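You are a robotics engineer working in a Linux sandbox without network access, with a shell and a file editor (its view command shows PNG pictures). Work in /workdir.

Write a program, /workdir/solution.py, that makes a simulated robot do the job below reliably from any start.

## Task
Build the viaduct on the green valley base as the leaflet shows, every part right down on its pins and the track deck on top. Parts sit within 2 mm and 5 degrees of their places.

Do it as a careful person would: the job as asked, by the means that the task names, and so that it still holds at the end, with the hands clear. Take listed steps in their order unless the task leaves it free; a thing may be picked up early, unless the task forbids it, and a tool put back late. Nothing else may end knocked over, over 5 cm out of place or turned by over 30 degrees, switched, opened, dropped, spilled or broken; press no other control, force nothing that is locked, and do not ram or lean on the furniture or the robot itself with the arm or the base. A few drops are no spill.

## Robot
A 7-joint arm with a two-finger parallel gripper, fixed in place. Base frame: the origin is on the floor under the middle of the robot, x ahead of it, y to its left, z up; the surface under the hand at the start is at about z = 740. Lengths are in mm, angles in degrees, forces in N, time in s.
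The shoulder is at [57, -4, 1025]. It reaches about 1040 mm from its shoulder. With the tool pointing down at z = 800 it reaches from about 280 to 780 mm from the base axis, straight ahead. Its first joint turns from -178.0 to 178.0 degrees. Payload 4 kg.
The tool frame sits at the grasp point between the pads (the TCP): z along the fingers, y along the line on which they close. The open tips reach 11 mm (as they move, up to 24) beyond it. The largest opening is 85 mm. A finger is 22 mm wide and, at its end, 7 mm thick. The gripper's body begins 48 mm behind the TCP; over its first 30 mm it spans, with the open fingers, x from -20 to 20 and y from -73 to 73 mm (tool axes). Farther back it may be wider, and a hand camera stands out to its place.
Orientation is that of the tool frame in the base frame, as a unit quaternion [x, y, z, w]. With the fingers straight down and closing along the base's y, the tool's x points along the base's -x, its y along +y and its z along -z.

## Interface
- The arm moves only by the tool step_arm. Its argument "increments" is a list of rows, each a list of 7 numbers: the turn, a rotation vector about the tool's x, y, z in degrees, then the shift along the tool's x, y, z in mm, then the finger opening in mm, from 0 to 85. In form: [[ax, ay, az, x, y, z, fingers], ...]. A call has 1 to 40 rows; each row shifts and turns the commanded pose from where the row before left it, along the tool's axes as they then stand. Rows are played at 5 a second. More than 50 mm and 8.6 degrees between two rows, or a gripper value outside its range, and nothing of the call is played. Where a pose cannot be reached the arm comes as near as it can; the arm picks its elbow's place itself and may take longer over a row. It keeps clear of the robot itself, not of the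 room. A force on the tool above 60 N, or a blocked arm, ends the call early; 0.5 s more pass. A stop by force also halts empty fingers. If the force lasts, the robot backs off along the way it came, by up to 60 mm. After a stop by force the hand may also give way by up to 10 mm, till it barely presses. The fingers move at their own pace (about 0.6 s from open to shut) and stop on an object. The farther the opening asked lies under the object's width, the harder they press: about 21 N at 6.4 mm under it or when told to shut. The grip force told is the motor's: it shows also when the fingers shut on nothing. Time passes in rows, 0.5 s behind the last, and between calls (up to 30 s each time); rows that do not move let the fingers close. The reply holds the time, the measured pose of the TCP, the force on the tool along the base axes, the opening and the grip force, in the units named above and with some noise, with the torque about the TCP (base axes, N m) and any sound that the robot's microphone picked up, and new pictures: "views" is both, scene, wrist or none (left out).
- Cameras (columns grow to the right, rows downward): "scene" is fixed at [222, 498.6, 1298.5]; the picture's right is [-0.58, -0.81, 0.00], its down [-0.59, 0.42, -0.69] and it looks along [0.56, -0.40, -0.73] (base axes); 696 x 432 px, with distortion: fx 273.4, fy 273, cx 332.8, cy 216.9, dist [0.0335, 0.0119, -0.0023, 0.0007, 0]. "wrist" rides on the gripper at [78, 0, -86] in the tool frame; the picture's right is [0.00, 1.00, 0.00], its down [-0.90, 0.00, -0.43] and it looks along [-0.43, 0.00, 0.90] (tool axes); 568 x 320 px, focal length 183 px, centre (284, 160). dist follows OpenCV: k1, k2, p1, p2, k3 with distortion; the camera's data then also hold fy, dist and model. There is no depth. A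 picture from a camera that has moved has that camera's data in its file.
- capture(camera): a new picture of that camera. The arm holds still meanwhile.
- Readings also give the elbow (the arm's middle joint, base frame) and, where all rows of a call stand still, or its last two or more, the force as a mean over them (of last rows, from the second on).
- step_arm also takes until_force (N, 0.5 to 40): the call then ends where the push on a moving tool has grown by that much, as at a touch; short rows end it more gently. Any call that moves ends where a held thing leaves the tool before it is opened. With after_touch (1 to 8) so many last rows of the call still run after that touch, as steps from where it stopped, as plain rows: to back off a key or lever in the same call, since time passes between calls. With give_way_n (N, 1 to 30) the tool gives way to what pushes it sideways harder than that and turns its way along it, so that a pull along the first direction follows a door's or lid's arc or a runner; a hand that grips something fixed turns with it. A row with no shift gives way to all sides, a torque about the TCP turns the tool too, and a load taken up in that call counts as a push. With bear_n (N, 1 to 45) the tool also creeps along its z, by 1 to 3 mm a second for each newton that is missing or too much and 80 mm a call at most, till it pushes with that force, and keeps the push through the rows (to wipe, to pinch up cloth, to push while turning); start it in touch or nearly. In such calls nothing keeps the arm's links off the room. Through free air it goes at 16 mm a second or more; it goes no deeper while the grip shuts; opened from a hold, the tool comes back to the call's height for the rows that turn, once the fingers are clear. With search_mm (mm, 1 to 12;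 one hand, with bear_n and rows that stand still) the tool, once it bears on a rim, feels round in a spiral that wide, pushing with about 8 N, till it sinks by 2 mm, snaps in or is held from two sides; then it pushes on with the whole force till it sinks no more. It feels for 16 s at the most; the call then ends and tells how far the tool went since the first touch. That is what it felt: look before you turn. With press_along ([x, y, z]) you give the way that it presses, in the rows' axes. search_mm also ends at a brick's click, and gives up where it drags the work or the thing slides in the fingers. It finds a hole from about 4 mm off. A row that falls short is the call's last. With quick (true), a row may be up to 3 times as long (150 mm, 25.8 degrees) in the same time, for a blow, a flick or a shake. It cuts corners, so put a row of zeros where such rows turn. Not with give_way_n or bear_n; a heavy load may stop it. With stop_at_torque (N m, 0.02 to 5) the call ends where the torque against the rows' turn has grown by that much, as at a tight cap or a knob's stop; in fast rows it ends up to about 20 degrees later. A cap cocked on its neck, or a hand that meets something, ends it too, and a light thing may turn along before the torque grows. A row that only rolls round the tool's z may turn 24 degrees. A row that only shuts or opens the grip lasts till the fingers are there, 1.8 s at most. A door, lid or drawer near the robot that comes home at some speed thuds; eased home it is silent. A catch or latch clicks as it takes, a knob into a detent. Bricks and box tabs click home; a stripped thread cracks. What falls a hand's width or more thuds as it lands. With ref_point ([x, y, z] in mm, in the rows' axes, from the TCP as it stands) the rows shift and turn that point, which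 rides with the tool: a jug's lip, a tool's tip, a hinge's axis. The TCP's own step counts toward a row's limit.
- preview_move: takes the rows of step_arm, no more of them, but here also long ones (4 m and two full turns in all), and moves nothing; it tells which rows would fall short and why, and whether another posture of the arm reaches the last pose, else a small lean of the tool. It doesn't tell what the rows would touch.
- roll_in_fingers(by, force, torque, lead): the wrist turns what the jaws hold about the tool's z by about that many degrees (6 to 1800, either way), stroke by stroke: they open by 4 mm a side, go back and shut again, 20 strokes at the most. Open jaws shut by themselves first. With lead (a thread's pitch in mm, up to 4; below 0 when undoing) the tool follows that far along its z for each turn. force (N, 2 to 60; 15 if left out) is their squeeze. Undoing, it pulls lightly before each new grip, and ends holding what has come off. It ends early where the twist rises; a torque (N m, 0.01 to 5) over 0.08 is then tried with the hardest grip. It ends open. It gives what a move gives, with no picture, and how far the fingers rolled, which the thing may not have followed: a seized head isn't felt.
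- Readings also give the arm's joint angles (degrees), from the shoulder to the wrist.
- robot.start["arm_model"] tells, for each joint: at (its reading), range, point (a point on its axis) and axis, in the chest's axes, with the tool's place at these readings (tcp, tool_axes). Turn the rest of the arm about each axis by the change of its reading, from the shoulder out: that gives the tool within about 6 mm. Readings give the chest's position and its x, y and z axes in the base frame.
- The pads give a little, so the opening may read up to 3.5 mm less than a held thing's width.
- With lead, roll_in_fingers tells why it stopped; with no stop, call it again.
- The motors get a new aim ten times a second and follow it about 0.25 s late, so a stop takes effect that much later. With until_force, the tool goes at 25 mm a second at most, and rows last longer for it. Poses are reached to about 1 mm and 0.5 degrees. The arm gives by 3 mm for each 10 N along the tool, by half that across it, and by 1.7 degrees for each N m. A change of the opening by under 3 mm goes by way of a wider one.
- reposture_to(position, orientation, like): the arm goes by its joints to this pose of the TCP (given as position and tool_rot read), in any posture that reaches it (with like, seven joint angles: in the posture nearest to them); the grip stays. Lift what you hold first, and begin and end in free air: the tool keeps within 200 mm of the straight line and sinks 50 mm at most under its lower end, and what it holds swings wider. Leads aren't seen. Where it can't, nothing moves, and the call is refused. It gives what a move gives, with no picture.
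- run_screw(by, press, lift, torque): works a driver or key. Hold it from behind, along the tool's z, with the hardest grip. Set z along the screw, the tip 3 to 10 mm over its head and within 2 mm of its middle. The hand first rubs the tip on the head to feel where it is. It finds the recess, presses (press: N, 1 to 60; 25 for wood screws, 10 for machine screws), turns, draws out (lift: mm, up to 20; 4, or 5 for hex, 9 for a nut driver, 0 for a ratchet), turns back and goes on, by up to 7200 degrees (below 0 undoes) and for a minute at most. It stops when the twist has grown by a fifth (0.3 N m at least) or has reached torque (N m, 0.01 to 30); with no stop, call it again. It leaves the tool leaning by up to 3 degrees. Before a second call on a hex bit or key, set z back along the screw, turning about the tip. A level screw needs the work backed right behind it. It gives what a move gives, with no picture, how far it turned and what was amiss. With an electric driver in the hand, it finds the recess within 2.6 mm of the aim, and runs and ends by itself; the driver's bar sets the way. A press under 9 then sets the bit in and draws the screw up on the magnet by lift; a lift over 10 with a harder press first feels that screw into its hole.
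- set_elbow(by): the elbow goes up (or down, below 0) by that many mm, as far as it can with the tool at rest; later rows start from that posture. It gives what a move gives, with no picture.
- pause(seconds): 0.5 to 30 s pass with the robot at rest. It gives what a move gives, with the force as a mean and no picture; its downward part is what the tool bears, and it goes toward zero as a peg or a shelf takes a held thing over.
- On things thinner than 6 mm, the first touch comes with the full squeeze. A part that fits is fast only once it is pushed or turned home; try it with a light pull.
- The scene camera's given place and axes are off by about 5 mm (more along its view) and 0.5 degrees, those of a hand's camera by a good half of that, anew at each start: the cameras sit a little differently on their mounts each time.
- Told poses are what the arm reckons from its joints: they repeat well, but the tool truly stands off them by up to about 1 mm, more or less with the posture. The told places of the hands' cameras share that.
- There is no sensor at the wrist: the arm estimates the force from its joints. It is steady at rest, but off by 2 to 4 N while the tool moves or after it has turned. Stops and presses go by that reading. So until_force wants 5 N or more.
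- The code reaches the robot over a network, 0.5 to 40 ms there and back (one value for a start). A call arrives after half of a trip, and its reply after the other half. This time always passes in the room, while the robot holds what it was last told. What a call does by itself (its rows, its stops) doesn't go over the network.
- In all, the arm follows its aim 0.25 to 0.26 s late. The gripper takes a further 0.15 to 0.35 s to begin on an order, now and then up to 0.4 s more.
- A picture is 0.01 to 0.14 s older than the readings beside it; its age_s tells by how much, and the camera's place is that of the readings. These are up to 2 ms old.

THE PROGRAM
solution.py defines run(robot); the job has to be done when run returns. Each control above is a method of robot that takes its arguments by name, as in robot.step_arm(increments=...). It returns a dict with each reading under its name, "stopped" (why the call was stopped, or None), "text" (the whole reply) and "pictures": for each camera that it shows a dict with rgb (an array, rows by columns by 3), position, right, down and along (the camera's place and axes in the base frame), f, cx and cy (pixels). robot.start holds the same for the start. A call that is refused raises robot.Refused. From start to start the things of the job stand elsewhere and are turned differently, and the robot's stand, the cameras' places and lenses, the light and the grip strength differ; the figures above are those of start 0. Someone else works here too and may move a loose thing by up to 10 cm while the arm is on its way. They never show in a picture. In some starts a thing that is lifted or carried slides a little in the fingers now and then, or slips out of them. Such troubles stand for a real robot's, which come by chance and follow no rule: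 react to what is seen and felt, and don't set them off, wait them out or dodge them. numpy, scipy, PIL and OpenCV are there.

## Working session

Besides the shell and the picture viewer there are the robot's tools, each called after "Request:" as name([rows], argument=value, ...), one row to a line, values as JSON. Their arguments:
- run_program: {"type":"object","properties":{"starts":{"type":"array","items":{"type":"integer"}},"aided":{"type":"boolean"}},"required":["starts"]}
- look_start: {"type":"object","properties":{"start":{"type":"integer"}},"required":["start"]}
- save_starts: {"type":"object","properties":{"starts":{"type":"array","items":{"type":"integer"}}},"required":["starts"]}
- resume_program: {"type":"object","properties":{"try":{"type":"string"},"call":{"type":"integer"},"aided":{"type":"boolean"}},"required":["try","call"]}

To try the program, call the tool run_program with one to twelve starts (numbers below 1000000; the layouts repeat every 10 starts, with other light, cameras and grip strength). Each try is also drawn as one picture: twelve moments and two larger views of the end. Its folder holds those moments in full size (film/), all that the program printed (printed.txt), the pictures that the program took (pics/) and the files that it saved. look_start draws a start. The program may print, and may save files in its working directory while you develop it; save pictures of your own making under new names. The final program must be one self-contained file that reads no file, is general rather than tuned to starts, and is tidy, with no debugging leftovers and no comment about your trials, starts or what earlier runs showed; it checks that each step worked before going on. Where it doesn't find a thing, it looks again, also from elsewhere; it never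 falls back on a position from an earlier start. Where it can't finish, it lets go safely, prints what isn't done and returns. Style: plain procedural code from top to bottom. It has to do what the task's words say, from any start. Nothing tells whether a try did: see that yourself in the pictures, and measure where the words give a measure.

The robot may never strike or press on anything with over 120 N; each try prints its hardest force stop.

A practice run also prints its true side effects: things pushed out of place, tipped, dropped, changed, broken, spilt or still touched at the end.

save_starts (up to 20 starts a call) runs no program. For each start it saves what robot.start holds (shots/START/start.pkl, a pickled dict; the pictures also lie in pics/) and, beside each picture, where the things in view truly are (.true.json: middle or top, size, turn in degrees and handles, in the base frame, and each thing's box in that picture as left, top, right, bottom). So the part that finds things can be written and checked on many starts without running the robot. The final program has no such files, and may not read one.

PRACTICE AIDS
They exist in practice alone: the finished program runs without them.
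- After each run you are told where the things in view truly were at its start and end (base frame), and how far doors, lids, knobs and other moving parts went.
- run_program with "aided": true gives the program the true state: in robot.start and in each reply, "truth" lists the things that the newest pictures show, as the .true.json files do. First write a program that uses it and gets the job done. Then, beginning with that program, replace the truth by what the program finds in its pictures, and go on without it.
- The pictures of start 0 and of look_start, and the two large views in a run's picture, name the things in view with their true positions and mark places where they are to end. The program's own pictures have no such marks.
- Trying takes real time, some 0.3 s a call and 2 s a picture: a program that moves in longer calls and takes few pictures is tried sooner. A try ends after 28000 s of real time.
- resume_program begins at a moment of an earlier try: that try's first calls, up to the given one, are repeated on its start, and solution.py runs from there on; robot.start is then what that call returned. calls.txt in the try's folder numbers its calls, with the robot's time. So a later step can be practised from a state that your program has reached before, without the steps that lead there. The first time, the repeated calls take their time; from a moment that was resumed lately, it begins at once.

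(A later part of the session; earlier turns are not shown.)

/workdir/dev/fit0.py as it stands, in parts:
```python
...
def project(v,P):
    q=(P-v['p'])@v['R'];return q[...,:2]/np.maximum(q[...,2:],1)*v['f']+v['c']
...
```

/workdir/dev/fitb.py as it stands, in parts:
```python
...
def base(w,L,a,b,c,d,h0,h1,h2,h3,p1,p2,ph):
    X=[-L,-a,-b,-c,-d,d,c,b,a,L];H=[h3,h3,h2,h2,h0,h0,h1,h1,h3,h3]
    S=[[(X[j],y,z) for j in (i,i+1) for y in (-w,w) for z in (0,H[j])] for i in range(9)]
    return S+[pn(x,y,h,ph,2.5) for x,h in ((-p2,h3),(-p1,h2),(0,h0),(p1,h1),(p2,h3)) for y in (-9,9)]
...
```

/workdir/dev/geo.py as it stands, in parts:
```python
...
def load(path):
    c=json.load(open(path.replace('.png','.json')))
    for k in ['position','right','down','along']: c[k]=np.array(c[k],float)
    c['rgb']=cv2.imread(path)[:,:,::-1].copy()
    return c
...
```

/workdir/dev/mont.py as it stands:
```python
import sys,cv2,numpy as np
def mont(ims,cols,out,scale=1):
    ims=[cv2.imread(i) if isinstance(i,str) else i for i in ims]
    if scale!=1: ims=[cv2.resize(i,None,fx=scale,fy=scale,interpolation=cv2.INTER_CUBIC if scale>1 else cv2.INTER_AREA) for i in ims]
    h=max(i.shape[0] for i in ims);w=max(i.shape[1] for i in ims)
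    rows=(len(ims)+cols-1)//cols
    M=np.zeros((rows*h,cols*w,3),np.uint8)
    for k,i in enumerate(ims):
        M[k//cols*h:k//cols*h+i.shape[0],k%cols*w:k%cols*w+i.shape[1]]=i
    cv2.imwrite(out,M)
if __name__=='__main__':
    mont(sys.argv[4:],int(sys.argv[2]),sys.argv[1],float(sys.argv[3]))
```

```bash
mkdir -p /workdir/src; cd /workdir/src; cat > s1_shapes.py <<'E'
"""Builds the viaduct on the valley base, in the order of the leaflet.

The hand camera is calibrated on the grain of the table. The base and the parts are found by
fitting their known shapes to pictures. Each part is looked at closely, picked up, measured in the
fingers, lowered on its pins by feel and checked. Lengths are in mm and angles in degrees; a pose is
a 4 x 4 matrix in the robot's base frame.
"""
import itertools

import cv2
import numpy as np
from scipy import ndimage
from scipy.optimize import least_squares
from scipy.spatial import ConvexHull
from scipy.spatial.transform import Rotation


# ---------------------------------------------------------------- poses

UP = np.array([0.0, 0.0, 1.0])


def pose(position=(0, 0, 0), turn=(0, 0, 0)):
    """The pose with that position and rotation vector."""
    result = np.eye(4)
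    result[:3, :3] = cv2.Rodrigues(np.radians(np.array(turn, float)))[0]
    result[:3, 3] = position
    return result


def flat_pose(x, y, z, yaw=0.0):
    return pose((x, y, z), (0, 0, yaw))


def inverse(frame):
    return np.linalg.inv(frame)


def moved(frame, points):
    return np.asarray(points) @ frame[:3, :3].T + frame[:3, 3]


def raised(frame, height):
    return pose((0, 0, height)) @ frame


def turned_about(frame, point, turn):
    return pose(point, turn) @ pose(-np.asarray(point)) @ frame


def turn_of(frame):
    return Rotation.from_matrix(frame[:3, :3]).as_rotvec(degrees=True)


def heading(vector):
    return np.degrees(np.arctan2(vector[1], vector[0]))


def length(vector):
    return np.linalg.norm(vector, axis=-1)


def unit(vector):
    return vector / np.maximum(length(vector), 1e-9)[..., None]


def angle_between(a, b):
    return np.degrees(np.arccos(np.clip(unit(a) @ unit(b), -1, 1)))


def lattice(*axes):
    """All combinations of the values along the axes, one to a row."""
    return np.stack(np.meshgrid(*axes, indexing="ij"), -1).reshape(-1, len(axes)).astype(float)


def around(span, step):
    """Values from -span to span, with zero among them, at most a step apart."""
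    return np.linspace(-span, span, 2 * int(np.ceil(span / step)) + 1)


# ---------------------------------------------------------------- shapes

def solid(corners, is_pin=False):
    """A convex body: its corners and its outward face planes."""
    corners = np.array(corners, float)
    planes = ConvexHull(corners).equations
    first = np.unique(planes.round(4) + 0.0, axis=0, return_index=True)[1]
    return {"corners": corners, "planes": planes[first], "is_pin": is_pin}


def block(xs, ys, zs):
    return solid(list(itertools.product(xs, ys, zs)))


def pin(x, y, z, radius, height):
    rings = ((radius, 0), (radius, height - radius * 0.9), (1.0, height))
    angles = np.arange(8) * np.pi / 4
    return solid([(x + r * np.cos(a), y + r * np.sin(a), z + h) for r, h in rings for a in angles],
                 is_pin=True)


def depth_outside(body, points):
    """For each point, how far it lies outside the body's planes (below 0: inside)."""
    return (points @ body["planes"][:, :3].T + body["planes"][:, 3]).max(-1)


def inside_any(bodies, points):
    result = np.zeros(len(points), bool)
    for body in bodies:
        result |= depth_outside(body, points) < 0
    return result


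def edge_pieces(bodies, piece_length):
    """The edges in short pieces: rows of middle, half vector, both face normals and a pin flag."""
    pieces = []
    for body in bodies:
        corners, planes = body["corners"], body["planes"]
        others = [other for other in bodies if other is not body]
        on_face = np.abs(corners @ planes[:, :3].T + planes[:, 3]) < 1e-3
        for i, j in itertools.combinations(range(len(planes)), 2):
            ends = corners[on_face[:, i] & on_face[:, j]]
            if len(ends) < 2:
                continue
            count = int(np.ceil(length(ends[1] - ends[0]) / piece_length))
            half = (ends[1] - ends[0]) / count / 2
            a, b = planes[i, :3], planes[j, :3]
            beside = 0.1 * unit(np.array([b - 2 * a, a - 2 * b, a + b]))
            for k in range(count):
                middle = ends[0] + half * (2 * k + 1)
                filled = inside_any(others, middle + beside)
                is_seam = (filled[0] or filled[1]) and not filled[2]
                if not is_seam:
                    pieces.append([*middle, *half, *a, *b, body["is_pin"]])
    return np.array(pieces)


def skin_points(bodies, spacing):
    """Points that cover the faces of the bodies, corners and edges included."""
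    points = []
    for body in bodies:
        for a, b, c in body["corners"][ConvexHull(body["corners"]).simplices]:
            count = int(np.ceil(max(length(a - b), length(b - c), length(c - a)) / spacing))
            steps = lattice(range(count + 1), range(count + 1))
            steps = steps[steps.sum(1) <= count] / count
            points.append(a + steps @ [b - a, c - a])
    points = np.concatenate(points)
    first = np.unique(np.round(points / (0.7 * spacing)), axis=0, return_index=True)[1]
    return np.concatenate([points[first]] + [body["corners"] for body in bodies])


def shape(bodies, colour, grip_axes=(), piece_length=7.0):
    """A part of the kit. Its origin is the middle of its underside; x runs along the viaduct."""
    bulk = np.concatenate([body["corners"] for body in bodies if not body["is_pin"]])
    corners = np.concatenate([body["corners"] for body in bodies])
    return {"bodies": bodies, "colour": colour, "grip_axes": grip_axes, "corners": corners,
            "size": np.ptp(bulk, axis=0), "middle": (bulk.min(0) + bulk.max(0)) / 2,
            "edges": edge_pieces(bodies, piece_length), "skin": skin_points(bodies, piece_length)}


def pin_pair(x, z):
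    return [pin(x, y, z, 2.5, 8.2) for y in (-9, 9)]


def pier_shape(height):
    return shape([block((-9, 9), (-16, 16), (0, height))] + pin_pair(0, height), "stone", (0, 1))


def channel(half_length, outer, inner, bottom, floor, top):
    xs = (-half_length, half_length)
    return [block(xs, (-outer, outer), (bottom, floor)),
            block(xs, (inner, outer), (floor, top)), block(xs, (-outer, -inner), (floor, top))]


FOOTING_OUTLINE = ((-13, -19), (0, -28), (13, -19), (13, 19), (0, 28), (-13, 19))
VALLEY_X = (-216, -167, -110, -70, -42, 42, 70, 110, 167, 216)
VALLEY_Z = (60, 60, 36, 36, 12, 12, 24, 24, 60, 60)
VALLEY_HALF_WIDTH = 48
RIVER_HALF_WIDTH = 42


def valley_shape():
    slices = [solid([(VALLEY_X[k], y, z) for k in (i, i + 1) for z in (0, VALLEY_Z[k])
                     for y in (-VALLEY_HALF_WIDTH, VALLEY_HALF_WIDTH)])
              for i in range(len(VALLEY_X) - 1)]
    pins = [body for x in (-192, -90, 0, 90, 192)
            for body in pin_pair(x, np.interp(x, VALLEY_X, VALLEY_Z))]
    valley = shape(slices + pins, "green", piece_length=10.0)
    banks = [[x, y, min(VALLEY_Z), 0, 4, 0, *UP, *UP, 0]
             for x in (-RIVER_HALF_WIDTH, RIVER_HALF_WIDTH) for y in range(-44, 45, 8)]
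    valley["edges"] = np.concatenate([valley["edges"], banks])
    return valley


SHAPES = {
    "base": valley_shape(),
    "abutment": shape([block((-20, 20), (-19, 19), (0, 40)), block((-9.4, 20), (-19, 19), (40, 59)),
                       pin(-16, 0, 40, 2, 5)], "stone", (0, 1)),
    "footing": shape([solid([(x, y, z) for x, y in FOOTING_OUTLINE for z in (0, 14)])]
                     + pin_pair(0, 14), "grey", (0,)),
    "short pier": pier_shape(38),
    "medium pier": pier_shape(50),
    "tall pier": pier_shape(62),
    "cap": shape([block((-12, 12), (-19, 19), (0, 12)), pin(-6, 0, 12, 2, 5), pin(6, 0, 12, 2, 5)],
                 "grey", (0, 1)),
    "girder": shape(channel(44.4, 11.6, 8.55, 0, 6, 16), "red", (1,)),
    "deck": shape(channel(179.8, 14.6, 12.6, 7, 10, 17) + [block((-179.8, 179.8), (-8, 8), (0, 7))],
                  "track", (1,), piece_length=12.0),
}

# The leaflet: each part with its place on the base (x, z, yaw), in building order.
LEAFLET = [
    ("abutment", -190, 60, 180), ("abutment", 190, 60, 0),
    ("footing", -90, 36, 0), ("footing", 0, 12, 0), ("footing", 90, 24, 0),
    ("short pier", -90, 50, 0), ("tall pier", 0, 26, 0), ("medium pier", 90, 38, 0),
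    ("cap", -90, 88, 0), ("cap", 0, 88, 0), ("cap", 90, 88, 0),
    ("girder", -135, 100, 0), ("girder", -45, 100, 0), ("girder", 45, 100, 0),
    ("girder", 135, 100, 0),
    ("deck", 0, 109, 0),
]


def tip_reach(opening):
    """How far the finger tips stand beyond the TCP; the fingers swing on links."""
    return np.sqrt(57.15 ** 2 - (opening / 2 - 4.9) ** 2) - 32.0


def hand_bodies(opening):
    """The two fingers and the rest of the hand, as convex bodies in the tool frame."""
    tip, y = tip_reach(opening), opening / 2
    finger = ((y, tip), (y + 7.5, tip), (y + 13.5, tip - 7), (y + 15, tip - 38), (y, tip - 38))
    links = ((y + 1, tip - 38), (y + 30, tip - 36), (66 + y / 6, -62), (62, -92), (5, -100),
             (5, -82))
    fingers = [solid([(x, side * b, z) for x in (-11, 11) for b, z in finger]) for side in (-1, 1)]
    rest = [solid([(x, side * b, z) for x in (-20, 20) for b, z in links]) for side in (-1, 1)]
    angles = np.arange(12) * np.pi / 6
    rest += [block((-18, 18), (-30, 30), (-100, -50)),
             solid([(r * np.cos(a), r * np.sin(a), z) for a in angles
                    for r, z in ((39, -95), (42, -330))]),
             block((-56, -28), (-20, 20), (-132, -85)),
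             solid([(x, b, z) for x, z in ((92, -82), (103, -108), (64, -95), (38, -135))
                    for b in (-22, 22)]),
             block((30, 80), (-47, 47), (-170, -138))]
    return fingers, rest


E
cat > s2_arm.py <<'E'
# ---------------------------------------------------------------- the arm's joints

SHOULDER = np.array([60.0, 0.0, 1025.0])
UPPER_ARM, FOREARM, HAND_LENGTH = 420.8, 314.4, 309.5
JOINT_LIMITS = np.array([175, 126, 175, 145, 175, 117, 175])
FULL_REACH = 728.0
SWIVELS = np.radians(np.arange(-60, 61, 10))


def tool_pose(position, camera_side, tilt):
    """The hand with its camera toward a heading; a tilt above 0 swings the fingers that way too."""
    return pose(position, (0, 0, camera_side)) @ pose(turn=(0, -tilt, 0)) @ pose(turn=(180, 0, 0))


def wrist_of(tool):
    return tool[:3, 3] - HAND_LENGTH * tool[:3, 2]


def arm_at(joints):
    """The tool's pose and the elbow's place at these joint angles."""
    q = joints
    elbow = (pose(SHOULDER, (0, 0, q[0])) @ pose(turn=(0, q[1], 0))
             @ pose((0, 0, UPPER_ARM), (0, 0, -q[2])))
    tool = (elbow @ pose(turn=(0, q[3], 0)) @ pose((0, 0, FOREARM), (0, 0, -q[4]))
            @ pose(turn=(0, q[5], 0)) @ pose((0, 0, HAND_LENGTH), (0, 0, 180 - q[6])))
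    return tool, elbow[:3, 3]


def postures(tool):
    """Joint angles and elbow places that give this pose, one for each swivel of the elbow."""
    line = wrist_of(tool) - SHOULDER
    span = length(line)
    if not 200 < span < UPPER_ARM + FOREARM:
        return np.zeros((0, 7)), np.zeros((0, 3))
    ahead = line / span
    side = unit(np.cross(UP, ahead))
    along = (span ** 2 + UPPER_ARM ** 2 - FOREARM ** 2) / (2 * span)
    out = np.outer(np.cos(SWIVELS), np.cross(ahead, side)) + np.outer(np.sin(SWIVELS), side)
    upper = (along * ahead + np.sqrt(UPPER_ARM ** 2 - along ** 2) * out) / UPPER_ARM
    fore = (line - UPPER_ARM * upper) / FOREARM
    hand = np.broadcast_to(tool[:3, 2], fore.shape)
    shoulder_axis, elbow_axis = unit(np.cross(UP, upper)), unit(np.cross(upper, fore))
    wrist_axis = unit(np.cross(fore, hand))

    def roll(a, b, axis):
        return np.arctan2((np.cross(a, b) * axis).sum(-1), (a * b).sum(-1))

    joints = [np.stack([np.arctan2(upper[:, 1], upper[:, 0]), np.arccos(upper[:, 2]),
                        -roll(shoulder_axis, elbow_axis, upper), roll(upper, fore, elbow_axis),
                        -roll(elbow_axis, flip * wrist_axis, fore),
                        roll(fore, hand, flip * wrist_axis),
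                        -roll(flip * wrist_axis, -tool[:3, 1], hand)], 1) for flip in (1, -1)]
    return np.degrees(np.concatenate(joints)), np.tile(SHOULDER + UPPER_ARM * upper, (2, 1))


def best_posture(job, tool):
    """The easiest joint angles for a pose and their strain, or None where there are none."""
    joints, elbows = postures(tool)
    if length(wrist_of(tool) - SHOULDER) > FULL_REACH + 1 or not len(joints):
        return None
    room = (JOINT_LIMITS - np.abs(joints)).min(1)
    from_wall = wall_distance(job, elbows)
    strain = (np.tile(SWIVELS, 2) ** 2 + (np.maximum(30 - room, 0) / 25) ** 2
              + 2 * (np.maximum(22 - np.abs(joints[:, 5]), 0) / 15) ** 2
              + (joints[:, 4] / 140) ** 2 + 0.3 * (joints[:, 5] < 0)
              + (np.maximum(12 - joints[:, 1], 0) / 12) ** 2
              + (np.maximum(150 - from_wall, 0) / 50) ** 2)
    strain[(room < 7) | (from_wall < 90) | (np.abs(joints[:, 0]) > 120)] = np.inf
    best = strain.argmin()
    return (joints[best], strain[best]) if np.isfinite(strain[best]) else None


def leaned_into_reach(tool, pivot):
    """The pose, leaned about a point as little as brings it into reach, and that lean."""
    axis = unit(np.cross(wrist_of(tool) - pivot, SHOULDER - pivot))
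    far, arm = length(SHOULDER - pivot), length(wrist_of(tool) - pivot)
    widest = np.arccos(np.clip((far ** 2 + arm ** 2 - FULL_REACH ** 2) / (2 * far * arm), -1, 1))
    lean = max(angle_between(wrist_of(tool) - pivot, SHOULDER - pivot) - np.degrees(widest), 0.0)
    return turned_about(tool, pivot, lean * axis), lean


def wall_distance(job, points):
    """How far each point is from the nearest wall or leaflet."""
    distance = np.full(len(points), 1000.0)
    for plane in job["walls"]:
        distance = np.minimum(distance, points @ plane[:3] + plane[3])
    return distance


E
cd ../dev; cat ../src/s1* ../src/s2* > ../tmp/t.py; cat > t1.py <<'E'
import sys,time;sys.path.insert(0,'../tmp');t0=time.time()
from t import *
print(time.time()-t0,{k:(len(v['edges']),len(v['skin'])) for k,v in SHAPES.items()})
import pickle,fit0
from mont import mont
np.set_printoptions(precision=1,suppress=True,linewidth=170)
job={'walls':[]}
for T in [tool_pose([480,0,900],0,25),tool_pose([764,-58,780],0,20),tool_pose([330,0,765],170,0),tool_pose([770,-195,865],-90,25)]:
    b=best_posture(job,T);print(b,b and abs(arm_at(b[0])[0]-T).max())
o=[]
for i in (3,4,5):
    v=fit0.W[i];r=fit0.V[i]['r'];T=np.eye(4);T[:3,:3]=Rotation.from_quat(r['tool_rot']).as_matrix();T[:3,3]=r['position']
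    im=(255*(v['rgb'][:,:,::-1]/255)**.5).astype('u1').copy();f,rest=hand_bodies(r['gripper_width'])
    for b in f+rest[:3]: cv2.polylines(im,[cv2.convexHull(fit0.project(v,moved(T,b['corners'])).round().astype('i'))],True,(0,0,255))
    o.append(im[150:])
mont(o,1,'../tmp/a.png',2)
E
python3 t1.py
```

```text
1.017366886138916 {'base': (696, 3004), 'abutment': (138, 562), 'footing': (140, 254), 'short pier': (136, 268), 'medium pier': (144, 294), 'tall pier': (148, 314), 'cap': (128, 166), 'girder': (140, 238), 'deck': (394, 392)}
(array([ 43.8,  21.4,  55.5, 129.4, -60.8,  23. ,  59.9]), np.float64(0.6441956791464367)) 2.2737367544323206e-13
(array([-5.5, 56.1,  0. , 70.7, -3.5, 33.3,  8.1]), np.float64(0.0006073147367153182)) 2.2737367544323206e-13
None None
(array([ -5.2,  71.4,   0. ,  21.1,  25. ,  85.5, -86.4]), np.float64(0.03181697152221775)) 2.2737367544323206e-13
```

View /workdir/tmp/a.png

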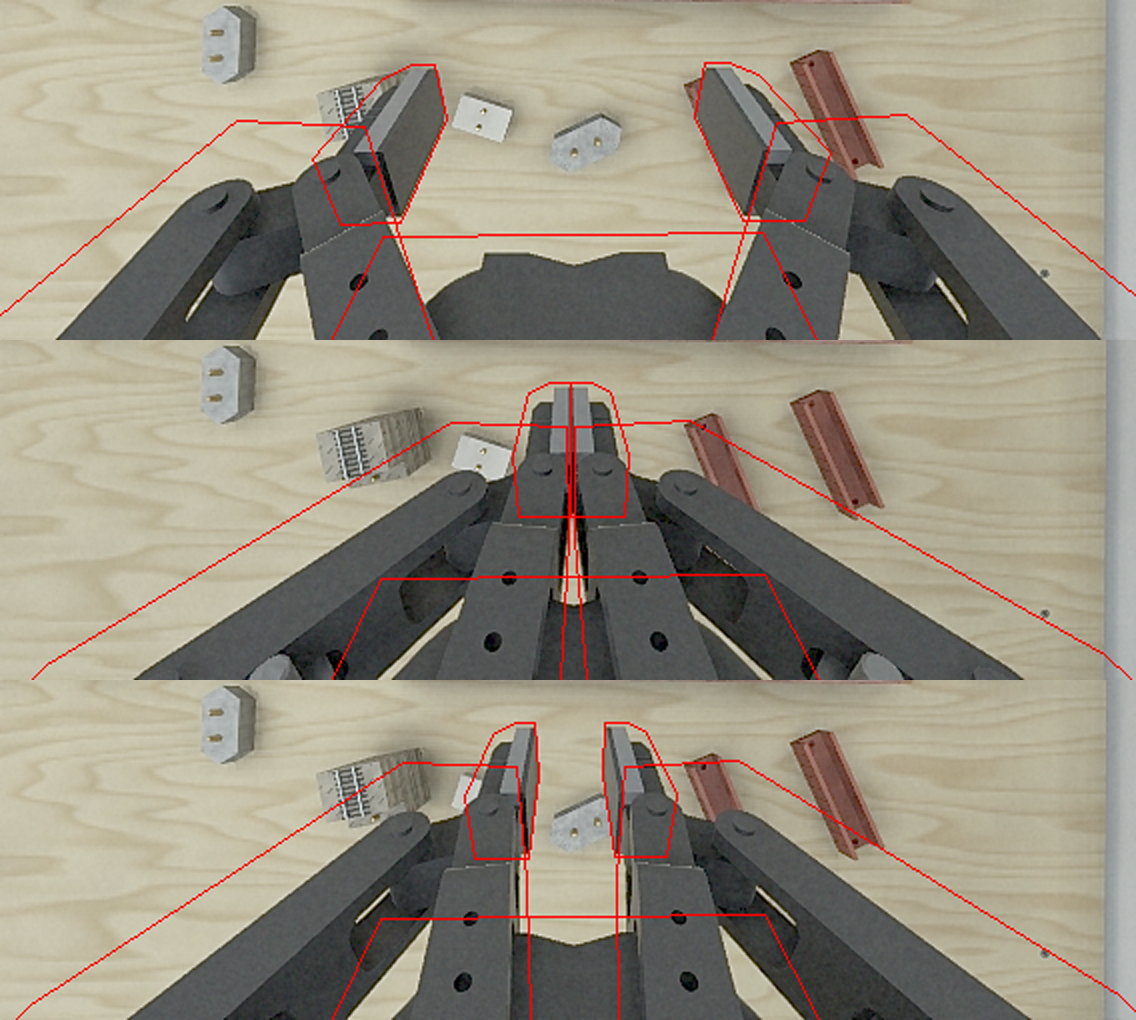

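```bash
cd /workdir/src; python3 - <<'E'
s=open('s1_shapes.py').read()
a=s.index('    finger = ((y, tip)');b=s.index('    angles = np.arange(12)')
s=s[:a]+'''
    def pair(half_width, *outline):
        return [solid([(x, side * b, z) for x in (-half_width, half_width) for b, z in outline])
                for side in (-1, 1)]

    fingers = pair(11, (y, tip), (y + 7.5, tip), (y + 12.5, tip - 8), (y + 14, tip - 38),
                   (y, tip - 38))
    rest = pair(19.5, (y, tip - 45), (y + 14, tip - 45), (22, -92), (5, -92), (5, -82))
    rest += pair(14, (y, tip - 37), (y + 30, tip - 38), (69 + y / 9, -48 - y / 1.5), (60, -96),
                 (25, -100))
'''+s[b:]
s=s.replace("block((-18, 18), (-30, 30), (-100, -50))","block((-18, 18), (-30, 30), (-100, -53))")
open('s1_shapes.py','w').write(s)
E
cat > s3_move.py <<'E'
# ---------------------------------------------------------------- obstacles

FAR = 25.0


def bodies_at(bodies, frame):
    back = inverse(frame)
    return [{"corners": moved(frame, body["corners"]), "planes": body["planes"] @ back,
             "is_pin": body["is_pin"]} for body in bodies]


def known_things(job):
    return ([job["base"]] if job["base"] else []) + job["built"] + job["loose"]


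def obstacles(job, without=None):
    """All that stands on the table as convex bodies, packed for clearance()."""
    bodies = list(job["clutter"])
    for thing in known_things(job):
        if thing is not without:
            boxed = [block(*zip(b["corners"].min(0), b["corners"].max(0))) if b["is_pin"] else b
                     for b in SHAPES[thing["kind"]]["bodies"]]
            bodies += bodies_at(boxed, thing["pose"])
    return {"low": np.array([body["corners"].min(0) for body in bodies]) - FAR,
            "high": np.array([body["corners"].max(0) for body in bodies]) + FAR,
            "planes": np.array([np.resize(body["planes"], (8, 4)) for body in bodies])}


def clearance(things, points):
    """The least distance of the points from the obstacles, up to FAR."""
    least = FAR
    near = ((things["low"] < points.max(0)) & (things["high"] > points.min(0))).all(1)
    for planes, high in zip(things["planes"][near], things["high"][near]):
        low_points = points[points[:, 2] < high[2]]
        least = min(least, (planes[:, :3] @ low_points.T + planes[:, 3:]).max(0).min())
    return least


def hand_points(job, opening):
    """Points on the fingers and on the rest of the hand, in the tool frame."""
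    key = int(round(opening))
    if key not in job["hand points"]:
        fingers, rest = hand_bodies(key)
        job["hand points"][key] = skin_points(fingers, 5), skin_points(rest, 13)
    return job["hand points"][key]


def hand_room(job, things, tool, opening):
    """The room round the hand; its bulky upper part is given a wider berth than the fingers."""
    fingers, rest = (moved(tool, points) for points in hand_points(job, opening))
    return min(clearance(things, fingers), clearance(things, rest) - 3,
               wall_distance(job, fingers).min() - 3, wall_distance(job, rest).min() - 6,
               rest[:, 2].min() - job["table"] - 5)


# ---------------------------------------------------------------- moving

def take_in(job, reply):
    """Keeps the readings of a reply."""
    job["reply"] = reply
    job["tool"] = pose(reply["position"],
                       Rotation.from_quat(reply["tool_rot"]).as_rotvec(degrees=True))
    job["opening"] = float(np.clip(reply["gripper_width"], 0, 85))
    return reply


def slide(job, goal, step=30.0, **options):
    """Moves the tool straight to a pose and tells whether it got there."""
    start = job["tool"]
    shift, turn = goal[:3, 3] - start[:3, 3], turn_of(inverse(start) @ goal)
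    count = int(np.clip(np.ceil(max(length(shift) / step, length(turn) / 5)), 1, 40))
    rows = [[*turn / count, *shift @ (start @ pose(turn=turn * k / count))[:3, :3] / count,
             job["grip"]] for k in range(count)]
    reply = take_in(job, job["robot"].step_arm(increments=np.array(rows).tolist(), **options))
    return not reply["stopped"] and length(job["tool"][:3, 3] - goal[:3, 3]) < 3


def settle_at(job, goal):
    """Takes out the small error that is left after a move."""
    for _ in range(3):
        error = inverse(job["tool"]) @ goal
        if length(error[:3, 3]) < 0.3 and length(turn_of(error)) < 0.25:
            break
        slide(job, goal)


def set_grip(job, opening):
    job["grip"] = float(opening)
    take_in(job, job["robot"].step_arm(increments=[[0, 0, 0, 0, 0, 0, job["grip"]]] * 2))


def tip_of(tool):
    return moved(tool, (0, 0, 20))


def hover(tool, height):
    above = raised(tool, height)
    return leaned_into_reach(above, tip_of(above))[0]


def nearest_posture(tool, like):
    joints = postures(tool)[0]
    joints = joints[(np.abs(joints) < JOINT_LIMITS - 2).all(1)]
    return joints[length(joints - like).argmin()] if len(joints) else None


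def room_at(job, things, tool):
    """The room round the hand and what it holds."""
    room = hand_room(job, things, tool, job["opening"])
    if job["held"]:
        part = moved(tool @ job["in hand"], SHAPES[job["held"]["kind"]]["skin"])
        room = min(room, clearance(things, part), wall_distance(job, part).min(),
                   part[:, 2].min() - job["table"])
    return min(room, tip_of(tool)[2] - job["table"] - 10)


def swing_is_free(job, things, start, end):
    """Whether the arm can go by its joints from one posture to the other."""
    ends = [arm_at(start)[0], arm_at(end)[0]]
    a, b = (tool[:3, 3] for tool in ends)
    needed = np.clip(min(room_at(job, things, tool) for tool in ends) - 1, 6, 14)
    count = int(max(length(b - a) / 12, np.abs(end - start).max() / 5)) + 3
    for share in np.linspace(0, 1, count):
        tool, elbow = arm_at(start + share * (end - start))
        strays = length(tool[:3, 3] - a - share * (b - a)) > 150 or tool[2, 3] < min(a[2], b[2]) - 30
        if strays or wall_distance(job, elbow[None])[0] < 80 or room_at(job, things, tool) < needed:
            return False
    return True


def routes(job, goal, joints):
    """Ways to a pose as lists of (pose, joint angles), the lowest and straightest first."""
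    start, now = job["tool"], np.array(job["reply"]["joint angles"])
    for detour in (False, True):
        for level in job["table"] + np.array([0, 90, 120, 150, 180, 210, 250]):
            first, last = (hover(tool, max(level - tool[2, 3], 0)) for tool in (start, goal))
            stops = [(first, nearest_posture(first, now)), (last, nearest_posture(last, joints))]
            if any(q is None for _, q in stops):
                continue
            if not detour:
                yield stops
                continue
            ahead = heading(job["middle"] - SHOULDER[:2])
            sides = [heading(moved(flat_pose(0, 0, 0, -ahead), t[:3, 0])) for t in (first, last)]
            middles = [tool_pose([*job["middle"], max(first[2, 3], last[2, 3])],
                                 ahead + np.clip(side, -155, 155), 0) for side in sides]
            found = [best_posture(job, tool) for tool in middles]
            if all(found):
                yield [stops[0], (middles[0], found[0][0]), (middles[1], found[1][0]), stops[1]]


def travel(job, goal, like=None):
    """Takes the tool over all obstacles to a pose in free air and tells whether it got there."""
    if like is None:
        like = (best_posture(job, goal) or [None])[0]
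    if like is None:
        return False
    things = obstacles(job, job["held"])
    for stops in routes(job, goal, like):
        if not all(swing_is_free(job, things, a[1], b[1]) for a, b in zip(stops, stops[1:])):
            continue
        if length(stops[0][0][:3, 3] - job["tool"][:3, 3]) > 2:
            slide(job, stops[0][0])
            if job["reply"]["stopped"]:
                return False
        for tool, joints in stops[1:]:
            try:
                reply = job["robot"].reposture_to(
                    position=tool[:3, 3].tolist(), like=joints.tolist(),
                    orientation=Rotation.from_matrix(tool[:3, :3]).as_quat().tolist())
            except job["robot"].Refused:
                return False
            if take_in(job, reply)["stopped"]:
                return False
        return length(job["tool"][:3, 3] - goal[:3, 3]) < 3 or slide(job, goal)
    return False


E
cat > s4_camera.py <<'E'
# ---------------------------------------------------------------- pictures

CAMERA_MOUNT = pose((78, 0, -85.8), (0, -25.5, 0)) @ pose(turn=(0, 0, 90))


def project(view, points):
    """Pixel places of points; those behind the camera land far outside the picture."""
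    local = (points - view["camera"][:3, 3]) @ view["camera"][:3, :3]
    return local[..., :2] / np.maximum(local[..., 2:], 1e-3) * view["focal"] + view["centre"]


def rays(view, pixels):
    flat = (pixels - view["centre"]) / view["focal"]
    return flat @ view["camera"][:3, :2].T + view["camera"][:3, 2]


def on_level(view, pixels, z):
    """Where the pixels' rays meet a level plane."""
    eye, way = view["camera"][:3, 3], rays(view, pixels)
    return eye + way * (z - eye[2]) / np.minimum(way[..., 2:], -1e-3)


def look_up(image, pixels, outside=0):
    """The image's values at the nearest pixels."""
    u, v = np.moveaxis(np.rint(np.clip(pixels, -9, 9999)).astype(int), -1, 0)
    within = (u >= 0) & (v >= 0) & (u < image.shape[1]) & (v < image.shape[0])
    return np.where(within, image[v * within, u * within], outside)


def from_above(view, image, points, outside=0.0):
    """The image as it falls on a two-dimensional grid of points."""
    pixels = np.clip(project(view, points), -9, 9999).astype(np.float32)
    return cv2.remap(image.astype(np.float32), pixels, None, cv2.INTER_LINEAR, borderValue=outside)


def outline_mask(view, bodies, frame, margin=0):
    """The pixels that the bodies cover, widened by a margin."""
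    mask = np.zeros(view["rgb"].shape[:2], np.uint8)
    for body in bodies:
        corners = moved(frame, body["corners"])
        depth = (corners - view["camera"][:3, 3]) @ view["camera"][:3, 2] - 8
        cuts = [corners[i] + (corners[j] - corners[i]) * depth[i] / (depth[i] - depth[j])
                for i in np.flatnonzero(depth > 0) for j in np.flatnonzero(depth <= 0)]
        if (depth > 0).any():
            pixels = project(view, np.array([*corners[depth > 0], *cuts]))
            cv2.fillConvexPoly(mask, cv2.convexHull(np.rint(pixels).astype(np.int32)), 1)
    return cv2.dilate(mask, np.ones((2 * margin + 1,) * 2, np.uint8)) > 0


def ramp(values, zero, one):
    return np.clip((values - zero) / (one - zero), 0, 1)


def tones(rgb):
    """Lightness, redness and yellowness, all logarithmic: light and colour cast only shift them."""
    red, green, blue = np.moveaxis(np.log(cv2.GaussianBlur(rgb, (0, 0), 0.8) + 2), -1, 0)
    return np.stack([(red + green + blue) / 3, red - green, green - blue], -1)


def wood_tone(view, tone, table):
    """The tone of the table top, which is the large yellowish area within the arm's reach."""
    pixels = lattice(range(0, tone.shape[1], 4), range(0, tone.shape[0], 4))
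    places = on_level(view, pixels, table)
    u, v = pixels.astype(int).T
    samples = tone[v, u]
    likely = (view["clear"][v, u] & (length(places[:, :2]) < 900) & (samples[:, 0] > 3.9)
              & (samples[:, 1] > -0.06) & (samples[:, 1] < 0.3))
    samples = samples[likely] if likely.sum() > 50 else samples
    yellow = np.percentile(samples[:, 2], 88)
    return np.median(samples[np.abs(samples[:, 2] - yellow + 0.03) < 0.08], 0)


def sort_colours(job, view, wood=None):
    """Gives each pixel its likeness, from 0 to 1, to each of the kit's colours."""
    tone = tones(view["rgb"])
    wood = wood_tone(view, tone, job["table"]) if wood is None else wood.copy()
    woody = view["clear"] & (length(tone[..., 1:] - wood[1:]) < 0.05)
    if woody.sum() > 2000:
        wood[0] = np.percentile(tone[woody, 0], 60)
    light, red, yellow = np.moveaxis(tone - wood, -1, 0)
    neutral = ramp(red, 0.25, 0.15) * ramp(red, -0.28, -0.18)
    dull = ramp(yellow + 0.11 * np.minimum(light + 0.1, 0), -0.065, -0.125)
    dark = ramp(light, -1.0, -1.3)
    colours = {"green": ramp(red, -0.10, -0.17) * ramp(yellow, 0.0, 0.12),
               "blue": ramp(red, -0.22, -0.35) * ramp(yellow, -0.12, -0.22),
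               "red": ramp(red, 0.2, 0.36),
               "grey": neutral * ramp(yellow, -0.09, -0.15) * ramp(light, -1.2, -0.8),
               "stone": neutral * np.maximum(dull, dark) * ramp(light, 0.12, -0.02)}
    colours["track"] = np.maximum(colours["red"], neutral * ramp(yellow, -0.08, -0.16))
    colours["thing"] = np.max([*colours.values(), dull, dark], axis=0)
    view.update(colours=colours, wood=wood, tone=tone - wood)


def aim_view(job, view):
    """Applies the hand camera's calibration to a view and masks the hand in it."""
    view["camera"] = view["told"] @ job["mount error"]
    view["tool"] = view["told"] @ inverse(CAMERA_MOUNT)
    fingers, rest = hand_bodies(view["opening"])
    margin = 2 if job["calibrated"] else 14
    view["clear"] = ~(outline_mask(view, fingers, view["tool"], margin)
                      | outline_mask(view, rest[:5], view["tool"], 2 * margin))


def make_view(job, reply, camera):
    picture = reply["pictures"][camera]
    axes = np.stack([picture[name] for name in ("right", "down", "along")], 1)
    told = pose(picture["position"], Rotation.from_matrix(axes).as_rotvec(degrees=True))
    rgb = np.asarray(picture["rgb"], np.float32)
    view = {"told": told, "camera": told, "opening": job["opening"], "rgb": rgb,
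            "focal": np.array([picture["f"], picture.get("fy", picture["f"])]),
            "centre": np.array([picture["cx"], picture["cy"]])}
    if "dist" in picture:
        lens = np.diag([*view["focal"], 1.0])
        lens[:2, 2] = view["centre"]
        view["rgb"] = cv2.undistort(rgb, lens, np.asarray(picture["dist"], float))
    view["clear"] = view["rgb"].max(-1) > 0
    if camera == "wrist":
        aim_view(job, view)
    sort_colours(job, view, job["wood"] if camera == "wrist" else None)
    return view


def snap(job, camera="wrist"):
    return make_view(job, take_in(job, job["robot"].capture(camera=camera)), camera)


def vantage(target, camera_side, tilt, distance):
    """The tool pose that shows a point at that distance, clear of the fingers."""
    tool = tool_pose((0, 0, 0), camera_side, tilt)
    seen = moved(tool @ CAMERA_MOUNT, distance * unit(np.array([0, -0.15, 1])))
    return pose(target - seen) @ tool


def look_at(job, target, camera_side, tilt, distance):
    """Takes a picture of a point from as near the wished vantage as the arm can get."""
    things = obstacles(job, job["held"])
    changes = lattice(around(100, 20), around(40, 10), (0, 30, 60))
    tried = 0
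    for turn, nod, back in changes[np.argsort(length(changes / (30, 15, 40)), kind="stable")]:
        tool = vantage(target, camera_side + turn, tilt + nod, distance + back)
        found = best_posture(job, tool)
        if found and found[1] < 2.5 and room_at(job, things, tool) > 15:
            if travel(job, tool, found[0]):
                return [snap(job)]
            tried += 1
            if tried == 3:
                break
    return []


# ---------------------------------------------------------------- calibration

def table_grid(job, xs, ys):
    """A grid of points on the table, laid out along the base."""
    grid = moved(job["front"], lattice(xs, ys, [0])).reshape(len(xs), len(ys), 3)
    grid[..., 2] = job["table"]
    return grid


def grain_matches(job, views):
    """Pixels that show the same spot of wood grain in two views, with their weights."""
    grid = table_grid(job, np.arange(-400, 401), np.arange(-520, 81))
    maps = []
    for view in views:
        flat = from_above(view, np.log(view["rgb"] @ np.float32([0.2, 0.4, 0.4]) + 4), grid)
        eye = view["camera"][:3, 3]
        usable = from_above(view, view["clear"] & (view["colours"]["thing"] < 0.7), grid) > 0.9
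        usable &= length(grid - eye) ** 2 / (eye[2] - job["table"]) < 620
        maps.append((cv2.GaussianBlur(flat, (0, 0), 1.2) - cv2.GaussianBlur(flat, (0, 0), 5),
                     cv2.erode(usable.astype(np.uint8), np.ones((55, 55)), borderValue=0)))
    matches = []
    for i, j in itertools.combinations(range(len(views)), 2):
        found = []
        for a, b in np.argwhere((maps[i][1] & maps[j][1])[30:-30:20, 30:-30:20]) * 20 + 30:
            fit = cv2.matchTemplate(maps[j][0][a - 30:a + 31, b - 30:b + 31],
                                    maps[i][0][a - 18:a + 19, b - 18:b + 19], cv2.TM_CCOEFF_NORMED)
            k, m = np.unravel_index(fit.argmax(), fit.shape)
            if fit[k, m] < 0.7 or min(k, m) == 0 or max(k, m) == 24:
                continue
            c = fit[k - 1:k + 2, m - 1:m + 2].astype(float)
            mixed = (c[2, 2] + c[0, 0] - c[0, 2] - c[2, 0]) / 4
            sharpness = -np.array([[c[2, 1] + c[0, 1] - 2 * c[1, 1], mixed],
                                   [mixed, c[1, 2] + c[1, 0] - 2 * c[1, 1]]])
            if np.linalg.eigvalsh(sharpness)[0] > 0.003:
                slope = np.array([c[2, 1] - c[0, 1], c[1, 2] - c[1, 0]]) / 2
                shift = np.linalg.solve(sharpness, slope) + (k - 12, m - 12)
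                axes = job["front"][:3, :2]
                found.append((project(views[i], grid[a, b]),
                              project(views[j], grid[a, b] + axes @ shift),
                              axes @ np.linalg.cholesky(sharpness / 0.15)))
        if found:
            matches.append((i, j, *(np.array(column) for column in zip(*found))))
    return matches


def calibrate(job, views):
    """Finds how the camera sits on its mount, and the table's height, so that all views agree."""
    values, table = np.zeros(7), job["table"]

    def mismatch(values, matches):
        error = pose(values[:3], values[3:6])
        aimed = [dict(view, camera=view["told"] @ error) for view in views]
        z = table + values[6]
        gaps = [np.einsum("ni,nij->nj", on_level(aimed[i], a, z) - on_level(aimed[j], b, z), w)
                for i, j, a, b, w in matches]
        return np.concatenate([gap.ravel() for gap in gaps] + [values / (9, 9, 9, 1, 1, 1, 9)])

    for tolerance in (1.0, 0.3, 0.25):
        matches = grain_matches(job, views)
        result = least_squares(mismatch, values, args=(matches,), loss="cauchy", f_scale=tolerance)
        values = result.x
        job.update({"mount error": pose(values[:3], values[3:6]), "table": table + values[6]})
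        job["calibrated"] = len(result.fun) > 200 and np.median(np.abs(result.fun)) < 0.5
        for view in views:
            aim_view(job, view)
    return job["calibrated"]


E
cat > s6_survey.py <<'E'
# ---------------------------------------------------------------- the base and the room

def base_likeness(views, z, guesses):
    """For each guess (x, y, yaw), how well grass and river lie where the base would have them."""
    top = lattice(around(200, 25), (-32, 0, 32), [0])
    rim = np.concatenate([lattice(around(200, 50), (-64, 64), [0]),
                          lattice((-232, 232), (-32, 0, 32), [0])])
    spots = np.concatenate([top, rim])
    turn = np.exp(1j * np.radians(guesses[:, 2:]))
    flat = turn * (spots[:, 0] + 1j * spots[:, 1]) + guesses[:, :1] + 1j * guesses[:, 1:2]
    heights = np.broadcast_to(z + np.interp(spots[:, 0], VALLEY_X, VALLEY_Z), flat.shape)
    points = np.stack([flat.real, flat.imag, heights], -1)
    on_top = np.arange(len(spots)) < len(top)
    river = on_top & (np.abs(spots[:, 0]) < RIVER_HALF_WIDTH)
    total = np.zeros(len(guesses))
    for view in views:
        pixels = project(view, points)
        green, blue = (look_up(view["colours"][name] * view["clear"], pixels)
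                       for name in ("green", "blue"))
        total += np.where(on_top, np.where(river, 2 * blue - green, green), -green - blue).sum(1)
    return total / len(top)


def spot_base(job, views):
    """Roughly places the base, by its colours. Its y axis points away from the robot."""
    guesses = lattice(np.arange(450, 900, 20), around(80, 2), around(40, 8))
    bearing = np.radians(guesses[:, 1])
    guesses = np.stack([guesses[:, 0] * np.cos(bearing), guesses[:, 0] * np.sin(bearing),
                        guesses[:, 1] + guesses[:, 2] - 90], 1)
    for span in (24, 6, 0):
        scores = base_likeness(views, job["table"], guesses)
        best = guesses[scores >= scores.max() - 1e-6]
        best = best[len(best) // 2]
        guesses = best + span * lattice(*[around(1, 0.2)] * 3) * (1, 1, 0.3)
    if scores.max() < 0.45:
        return False
    job["front"] = flat_pose(best[0], best[1], job["table"], best[2])
    job["middle"] = moved(job["front"], (0, -240, 0))[:2]
    return True


def find_walls(job, views):
    """Takes the table's ends for walls, and what hides it behind the base for leaning leaflets."""
    xs, ys = np.arange(-640, 641, 2.0), np.arange(-440, 301, 2.0)
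    grid = table_grid(job, xs, ys)
    bare, seen = np.zeros((2, *grid.shape[:2]))
    for view in views:
        weight = from_above(view, view["clear"], grid) / length(grid - view["camera"][:3, 3]) ** 4
        bare += weight * (1 - from_above(view, view["colours"]["thing"], grid))
        seen += weight
    covered = (bare < 0.5 * seen) & (seen > 0)
    planes = []
    in_front = ys < 40
    known = (seen[:, in_front] > 0).sum(1)
    is_table = ((seen > 0) & ~covered)[:, in_front].sum(1) > np.maximum(0.35 * known, 10)
    for side in (-1, 1):
        end = (side * xs)[is_table].max(initial=0.0)
        if ((side * xs > end) & (known > 60)).sum() > 20:
            planes.append([-side, 0, 0, end + 1])
    behind = ys > VALLEY_HALF_WIDTH + 25
    hidden = covered[np.abs(xs) < 130][:, behind].mean(0) > 0.7
    foot = ys[behind][hidden.argmax()] - 2 if hidden.any() else ys[-1]
    lean = np.radians(LEAFLET_LEAN)
    planes.append([0, -np.cos(lean), np.sin(lean), foot * np.cos(lean)])
    job["walls"] = np.array(planes) @ inverse(job["front"])


def seek_base(job):
    """Looks for the base in the first pictures and then, if need be, from above on all sides."""
    views = [make_view(job, job["reply"], camera) for camera in job["reply"]["pictures"]]
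    for bearing in (0, -25, 25, None):
        if spot_base(job, views):
            find_walls(job, views)
            return True
        if bearing is not None:
            place = moved(flat_pose(0, 0, job["table"], bearing), (430, 0, 330))
            if travel(job, tool_pose(place, bearing, 35)):
                views += [snap(job), snap(job, "scene")]
    return False


def survey(job):
    """Pictures of the work area from all round: first by a turn of the wrist, then from afar."""
    away = heading(job["front"][:3, 1])
    first = np.sign(job["reply"]["joint angles"][6])
    views = []
    for turn in (135, 45, -45, -135):
        if travel(job, tool_pose([*job["middle"], job["table"] + 170], away + first * turn, 0)):
            views.append(snap(job))
    if not views:
        return views
    job["wood"] = np.median([view["wood"] for view in views], axis=0)
    for view in views:
        sort_colours(job, view, job["wood"])
    spot_base(job, views)
    find_walls(job, views)
    for x, y, turn, tilt in SURVEY_STOPS:
        views += look_at(job, moved(job["front"], (x, y, 0)), away + turn, tilt, 270)
    return views


E
sed -i 's/^# -* the base and the room$/&\n\nLEAFLET_LEAN = 22.0\n# Where to look, in the base'"'"'s axes, with the turn and the tilt of the hand.\nSURVEY_STOPS = ((130, -360, -50, 5), (190, -180, -30, 25), (170, -20, 0, 25), (0, -30, 0, 45),\n                (-190, -20, 0, 25), (-370, -60, 20, 20), (-350, -300, 70, 10), (-100, -400, 20, -5))\n/' s6_survey.py
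cat > s9_run.py <<'E'
def new_job(robot):
    job = {"robot": robot, "table": 740.0, "mount error": np.eye(4), "calibrated": False,
           "wood": None, "walls": [], "base": None, "built": [], "loose": [], "held": None,
           "hand points": {}, "grip": 85.0, "middle": np.array([470.0, 0.0])}
    job["clutter"] = [block((-1500, 1500), (-1500, 1500), (0, job["table"] + 100))]
    take_in(job, robot.start)
    return job


def run(robot):
    job = new_job(robot)
    print(seek_base(job), job["front"][:3, 3], heading(job["front"][:3, 0]), job["walls"].round(2))
    views = survey(job)
    print(len(views), job["front"][:3, 3], heading(job["front"][:3, 0]), job["walls"].round(2))
    print(calibrate(job, views), job["mount error"][:3, 3], turn_of(job["mount error"]), job["table"])
E
cat > ../dev/wrap.py <<'E'


# ======== development wrapper
import pickle as _pk, time as _time, traceback as _tb
_run = run
_LOG = []
_KNOWN = {'stopped','text','t','position','tool_rot','contact_force','torque','gripper_width','grip_force','joint angles','elbow','chest position','chest axes','truth','pictures','mean force',"joints allow a turn about the tool's z of"}
class _Rec:
    def __init__(s, r): s.r = r; s.start = r.start; s.Refused = r.Refused; _LOG.append(('start', {}, r.start))
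    def __getattr__(s, n):
        def f(**k):
            try: o = getattr(s.r, n)(**k)
            except s.r.Refused as e:
                _LOG.append((n, k, str(e))); print('#', len(_LOG) - 1, 'REFUSED', n, str(e)[:300]); raise
            _LOG.append((n, k, o))
            x = {a: b for a, b in o.items() if a not in _KNOWN}
            if x or (o.get('stopped') and 'as much as was asked' not in o['stopped']): print('#', len(_LOG) - 1, n, o.get('t'), o.get('stopped'), x)
            if n == 'reposture_to' and np.abs(np.array(o['joint angles']) - k['like']).max() > 15: print('#', len(_LOG) - 1, 'POSTURE', np.round(k['like']), o['joint angles'])
            return o
        return f
def run(robot):
    np.set_printoptions(precision=2, suppress=True, linewidth=200)
    t0 = _time.time(); c0 = _time.process_time()
    try: _run(_Rec(robot))
    except Exception: print(_tb.format_exc())
    _pk.dump(_LOG, open('log.pkl', 'wb'))
    print('real', round(_time.time() - t0), 'cpu', round(_time.process_time() - c0), 'pics', sum(1 for l in _LOG if isinstance(l[2], dict) and l[2].get('pictures')))
    print(' ' * 3000)
E
cat > ../build.sh <<'E'
cd /workdir; cat src/s*.py > dev/sol.py
if [ "$1" = final ]; then cp dev/sol.py solution.py; else cat dev/sol.py dev/wrap.py $1 > solution.py; fi
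python3 -m py_compile solution.py
E
bash ../build.sh; cd ../dev; cat > t2.py <<'E'
from sol import *
import pickle,time,types
np.set_printoptions(precision=2,suppress=True,linewidth=170)
for s in range(20):
    t0=time.time();job=new_job(types.SimpleNamespace(start=pickle.load(open(f'../shots/{s}/start.pkl','rb'))))
    views = [make_view(job, job["reply"], camera) for camera in job["reply"]["pictures"]]
    ok=spot_base(job,views);find_walls(job,views);g=np.array([[*job['front'][:2,3],heading(job['front'][:3,0])]])
    goal=tool_pose([*job["middle"], job["table"] + 170], heading(job["front"][:3, 1]) + np.sign(job["reply"]["joint angles"][6]) * 135, 0);th=obstacles(job)
    n=[all(swing_is_free(job, th, a[1], b[1]) for a, b in zip(st, st[1:])) for st in routes(job,goal,best_posture(job,goal)[0])]
    print(s,ok,g[0].round(),[base_likeness([v],740,g)[0].round(2).item() for v in views],(job['walls']@job['front'])[:,[0,3]].round().tolist(),np.array(n)*1,round(time.time()-t0,1))
E
python3 t2.py
```

```text
0 True [772. -57. -89.] [1.12, 0.68] [[-1.0, 327.0], [-0.0, 83.0]] [1 1 1 1 1 1 1 0 0 0 0 0 0 0] 0.9
1 True [730.  36. -91.] [1.12, 0.69] [[1.0, 469.0], [-1.0, 333.0], [0.0, 91.0]] [1 1 1 1 1 1 1 1 1 1 1 1 1 1] 0.9
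2 True [718. -13. -89.] [1.16, 0.45] [[1.0, 433.0], [-1.0, 327.0], [-0.0, 69.0]] [1 1 1 1 1 1 1 1 1 1 1 1 1 1] 0.9
3 True [ 576. -508. -136.] [1.15, 0.67] [[-1.0, 349.0], [-0.0, 67.0]] [1 1 1 1 1 1 1 1 1 1 1 1 1 1] 0.7
4 True [745.  47. -93.] [0.76, 0.0] [[-1.0, 351.0], [0.0, 67.0]] [1 1 1 1 1 1 1 1 1 1 1 1 1 1] 0.8
5 True [766.  44. -90.] [1.18, 0.41] [[-1.0, 341.0], [0.0, 80.0]] [1 1 1 1 1 1 1 1 1 1 1 1 1 1] 0.9
6 True [726. -56. -91.] [1.12, 0.41] [[-1.0, 349.0], [0.0, 67.0]] [1 1 1 1 1 1 1 0 0 0 0 0 0 0] 0.7
7 True [773. -16. -88.] [1.14, 0.31] [[-1.0, 319.0], [-0.0, 67.0]] [0 0 0 0 0 0 0 0 0 0 0 0 0 0] 0.6
8 True [779.  45. -89.] [1.14, 0.0] [[-1.0, 333.0], [-0.0, 67.0]] [1 1 1 1 1 1 1 0 0 0 0 0 0 0] 0.7
9 True [713. -97. -89.] [0.99, 0.17] [[-1.0, 343.0], [-0.0, 108.0]] [1 1 1 1 1 1 1 1 1 1 1 1 1 1] 1.0
10 True [767. -61. -91.] [1.06, 0.74] [[-1.0, 331.0], [0.0, 85.0]] [1 1 1 1 1 1 1 0 0 0 0 0 0 0] 0.7
11 True [725.  46. -91.] [1.07, 0.23] [[-1.0, 343.0], [0.0, 95.0]] [1 1 1 1 1 1 1 1 1 1 1 1 1 1] 0.8
12 True [721. -12. -90.] [1.14, 0.33] [[-1.0, 337.0], [0.0, 67.0]] [1 1 1 1 1 1 1 1 1 1 1 1 1 1] 0.7
13 True [ 571. -507. -134.] [1.1, 0.91] [[-1.0, 325.0], [-0.0, 67.0]] [1 1 1 1 1 1 1 1 1 1 1 1 1 1] 0.9
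14 True [727.  39. -90.] [1.18, 0.82] [[-1.0, 337.0], [-0.0, 67.0]] [1 1 1 1 1 1 1 1 1 1 1 1 1 1] 0.7
15 True [770.  38. -90.] [1.18, 0.73] [[-1.0, 331.0], [-0.0, 87.0]] [1 1 1 1 1 1 1 1 1 1 1 1 1 1] 0.7
16 True [723. -52. -89.] [1.17, 0.0] [[-1.0, 337.0], [-0.0, 67.0]] [1 1 1 1 1 1 1 1 1 1 1 1 1 1] 0.9
17 True [778. -13. -88.] [0.95, 0.2] [[-1.0, 325.0], [0.0, 67.0]] [1 1 1 1 1 1 1 1 1 1 1 1 1 1] 1.0
18 True [773.  51. -88.] [1.08, 0.67] [[-1.0, 333.0], [-0.0, 67.0]] [1 1 1 1 1 1 1 1 1 1 1 1 1 1] 0.7
19 True [ 718. -102.  -91.] [1.08, 0.35] [[-1.0, 349.0], [-0.0, 104.0]] [1 1 1 1 1 1 1 1 1 1 1 1 1 1] 0.7
```

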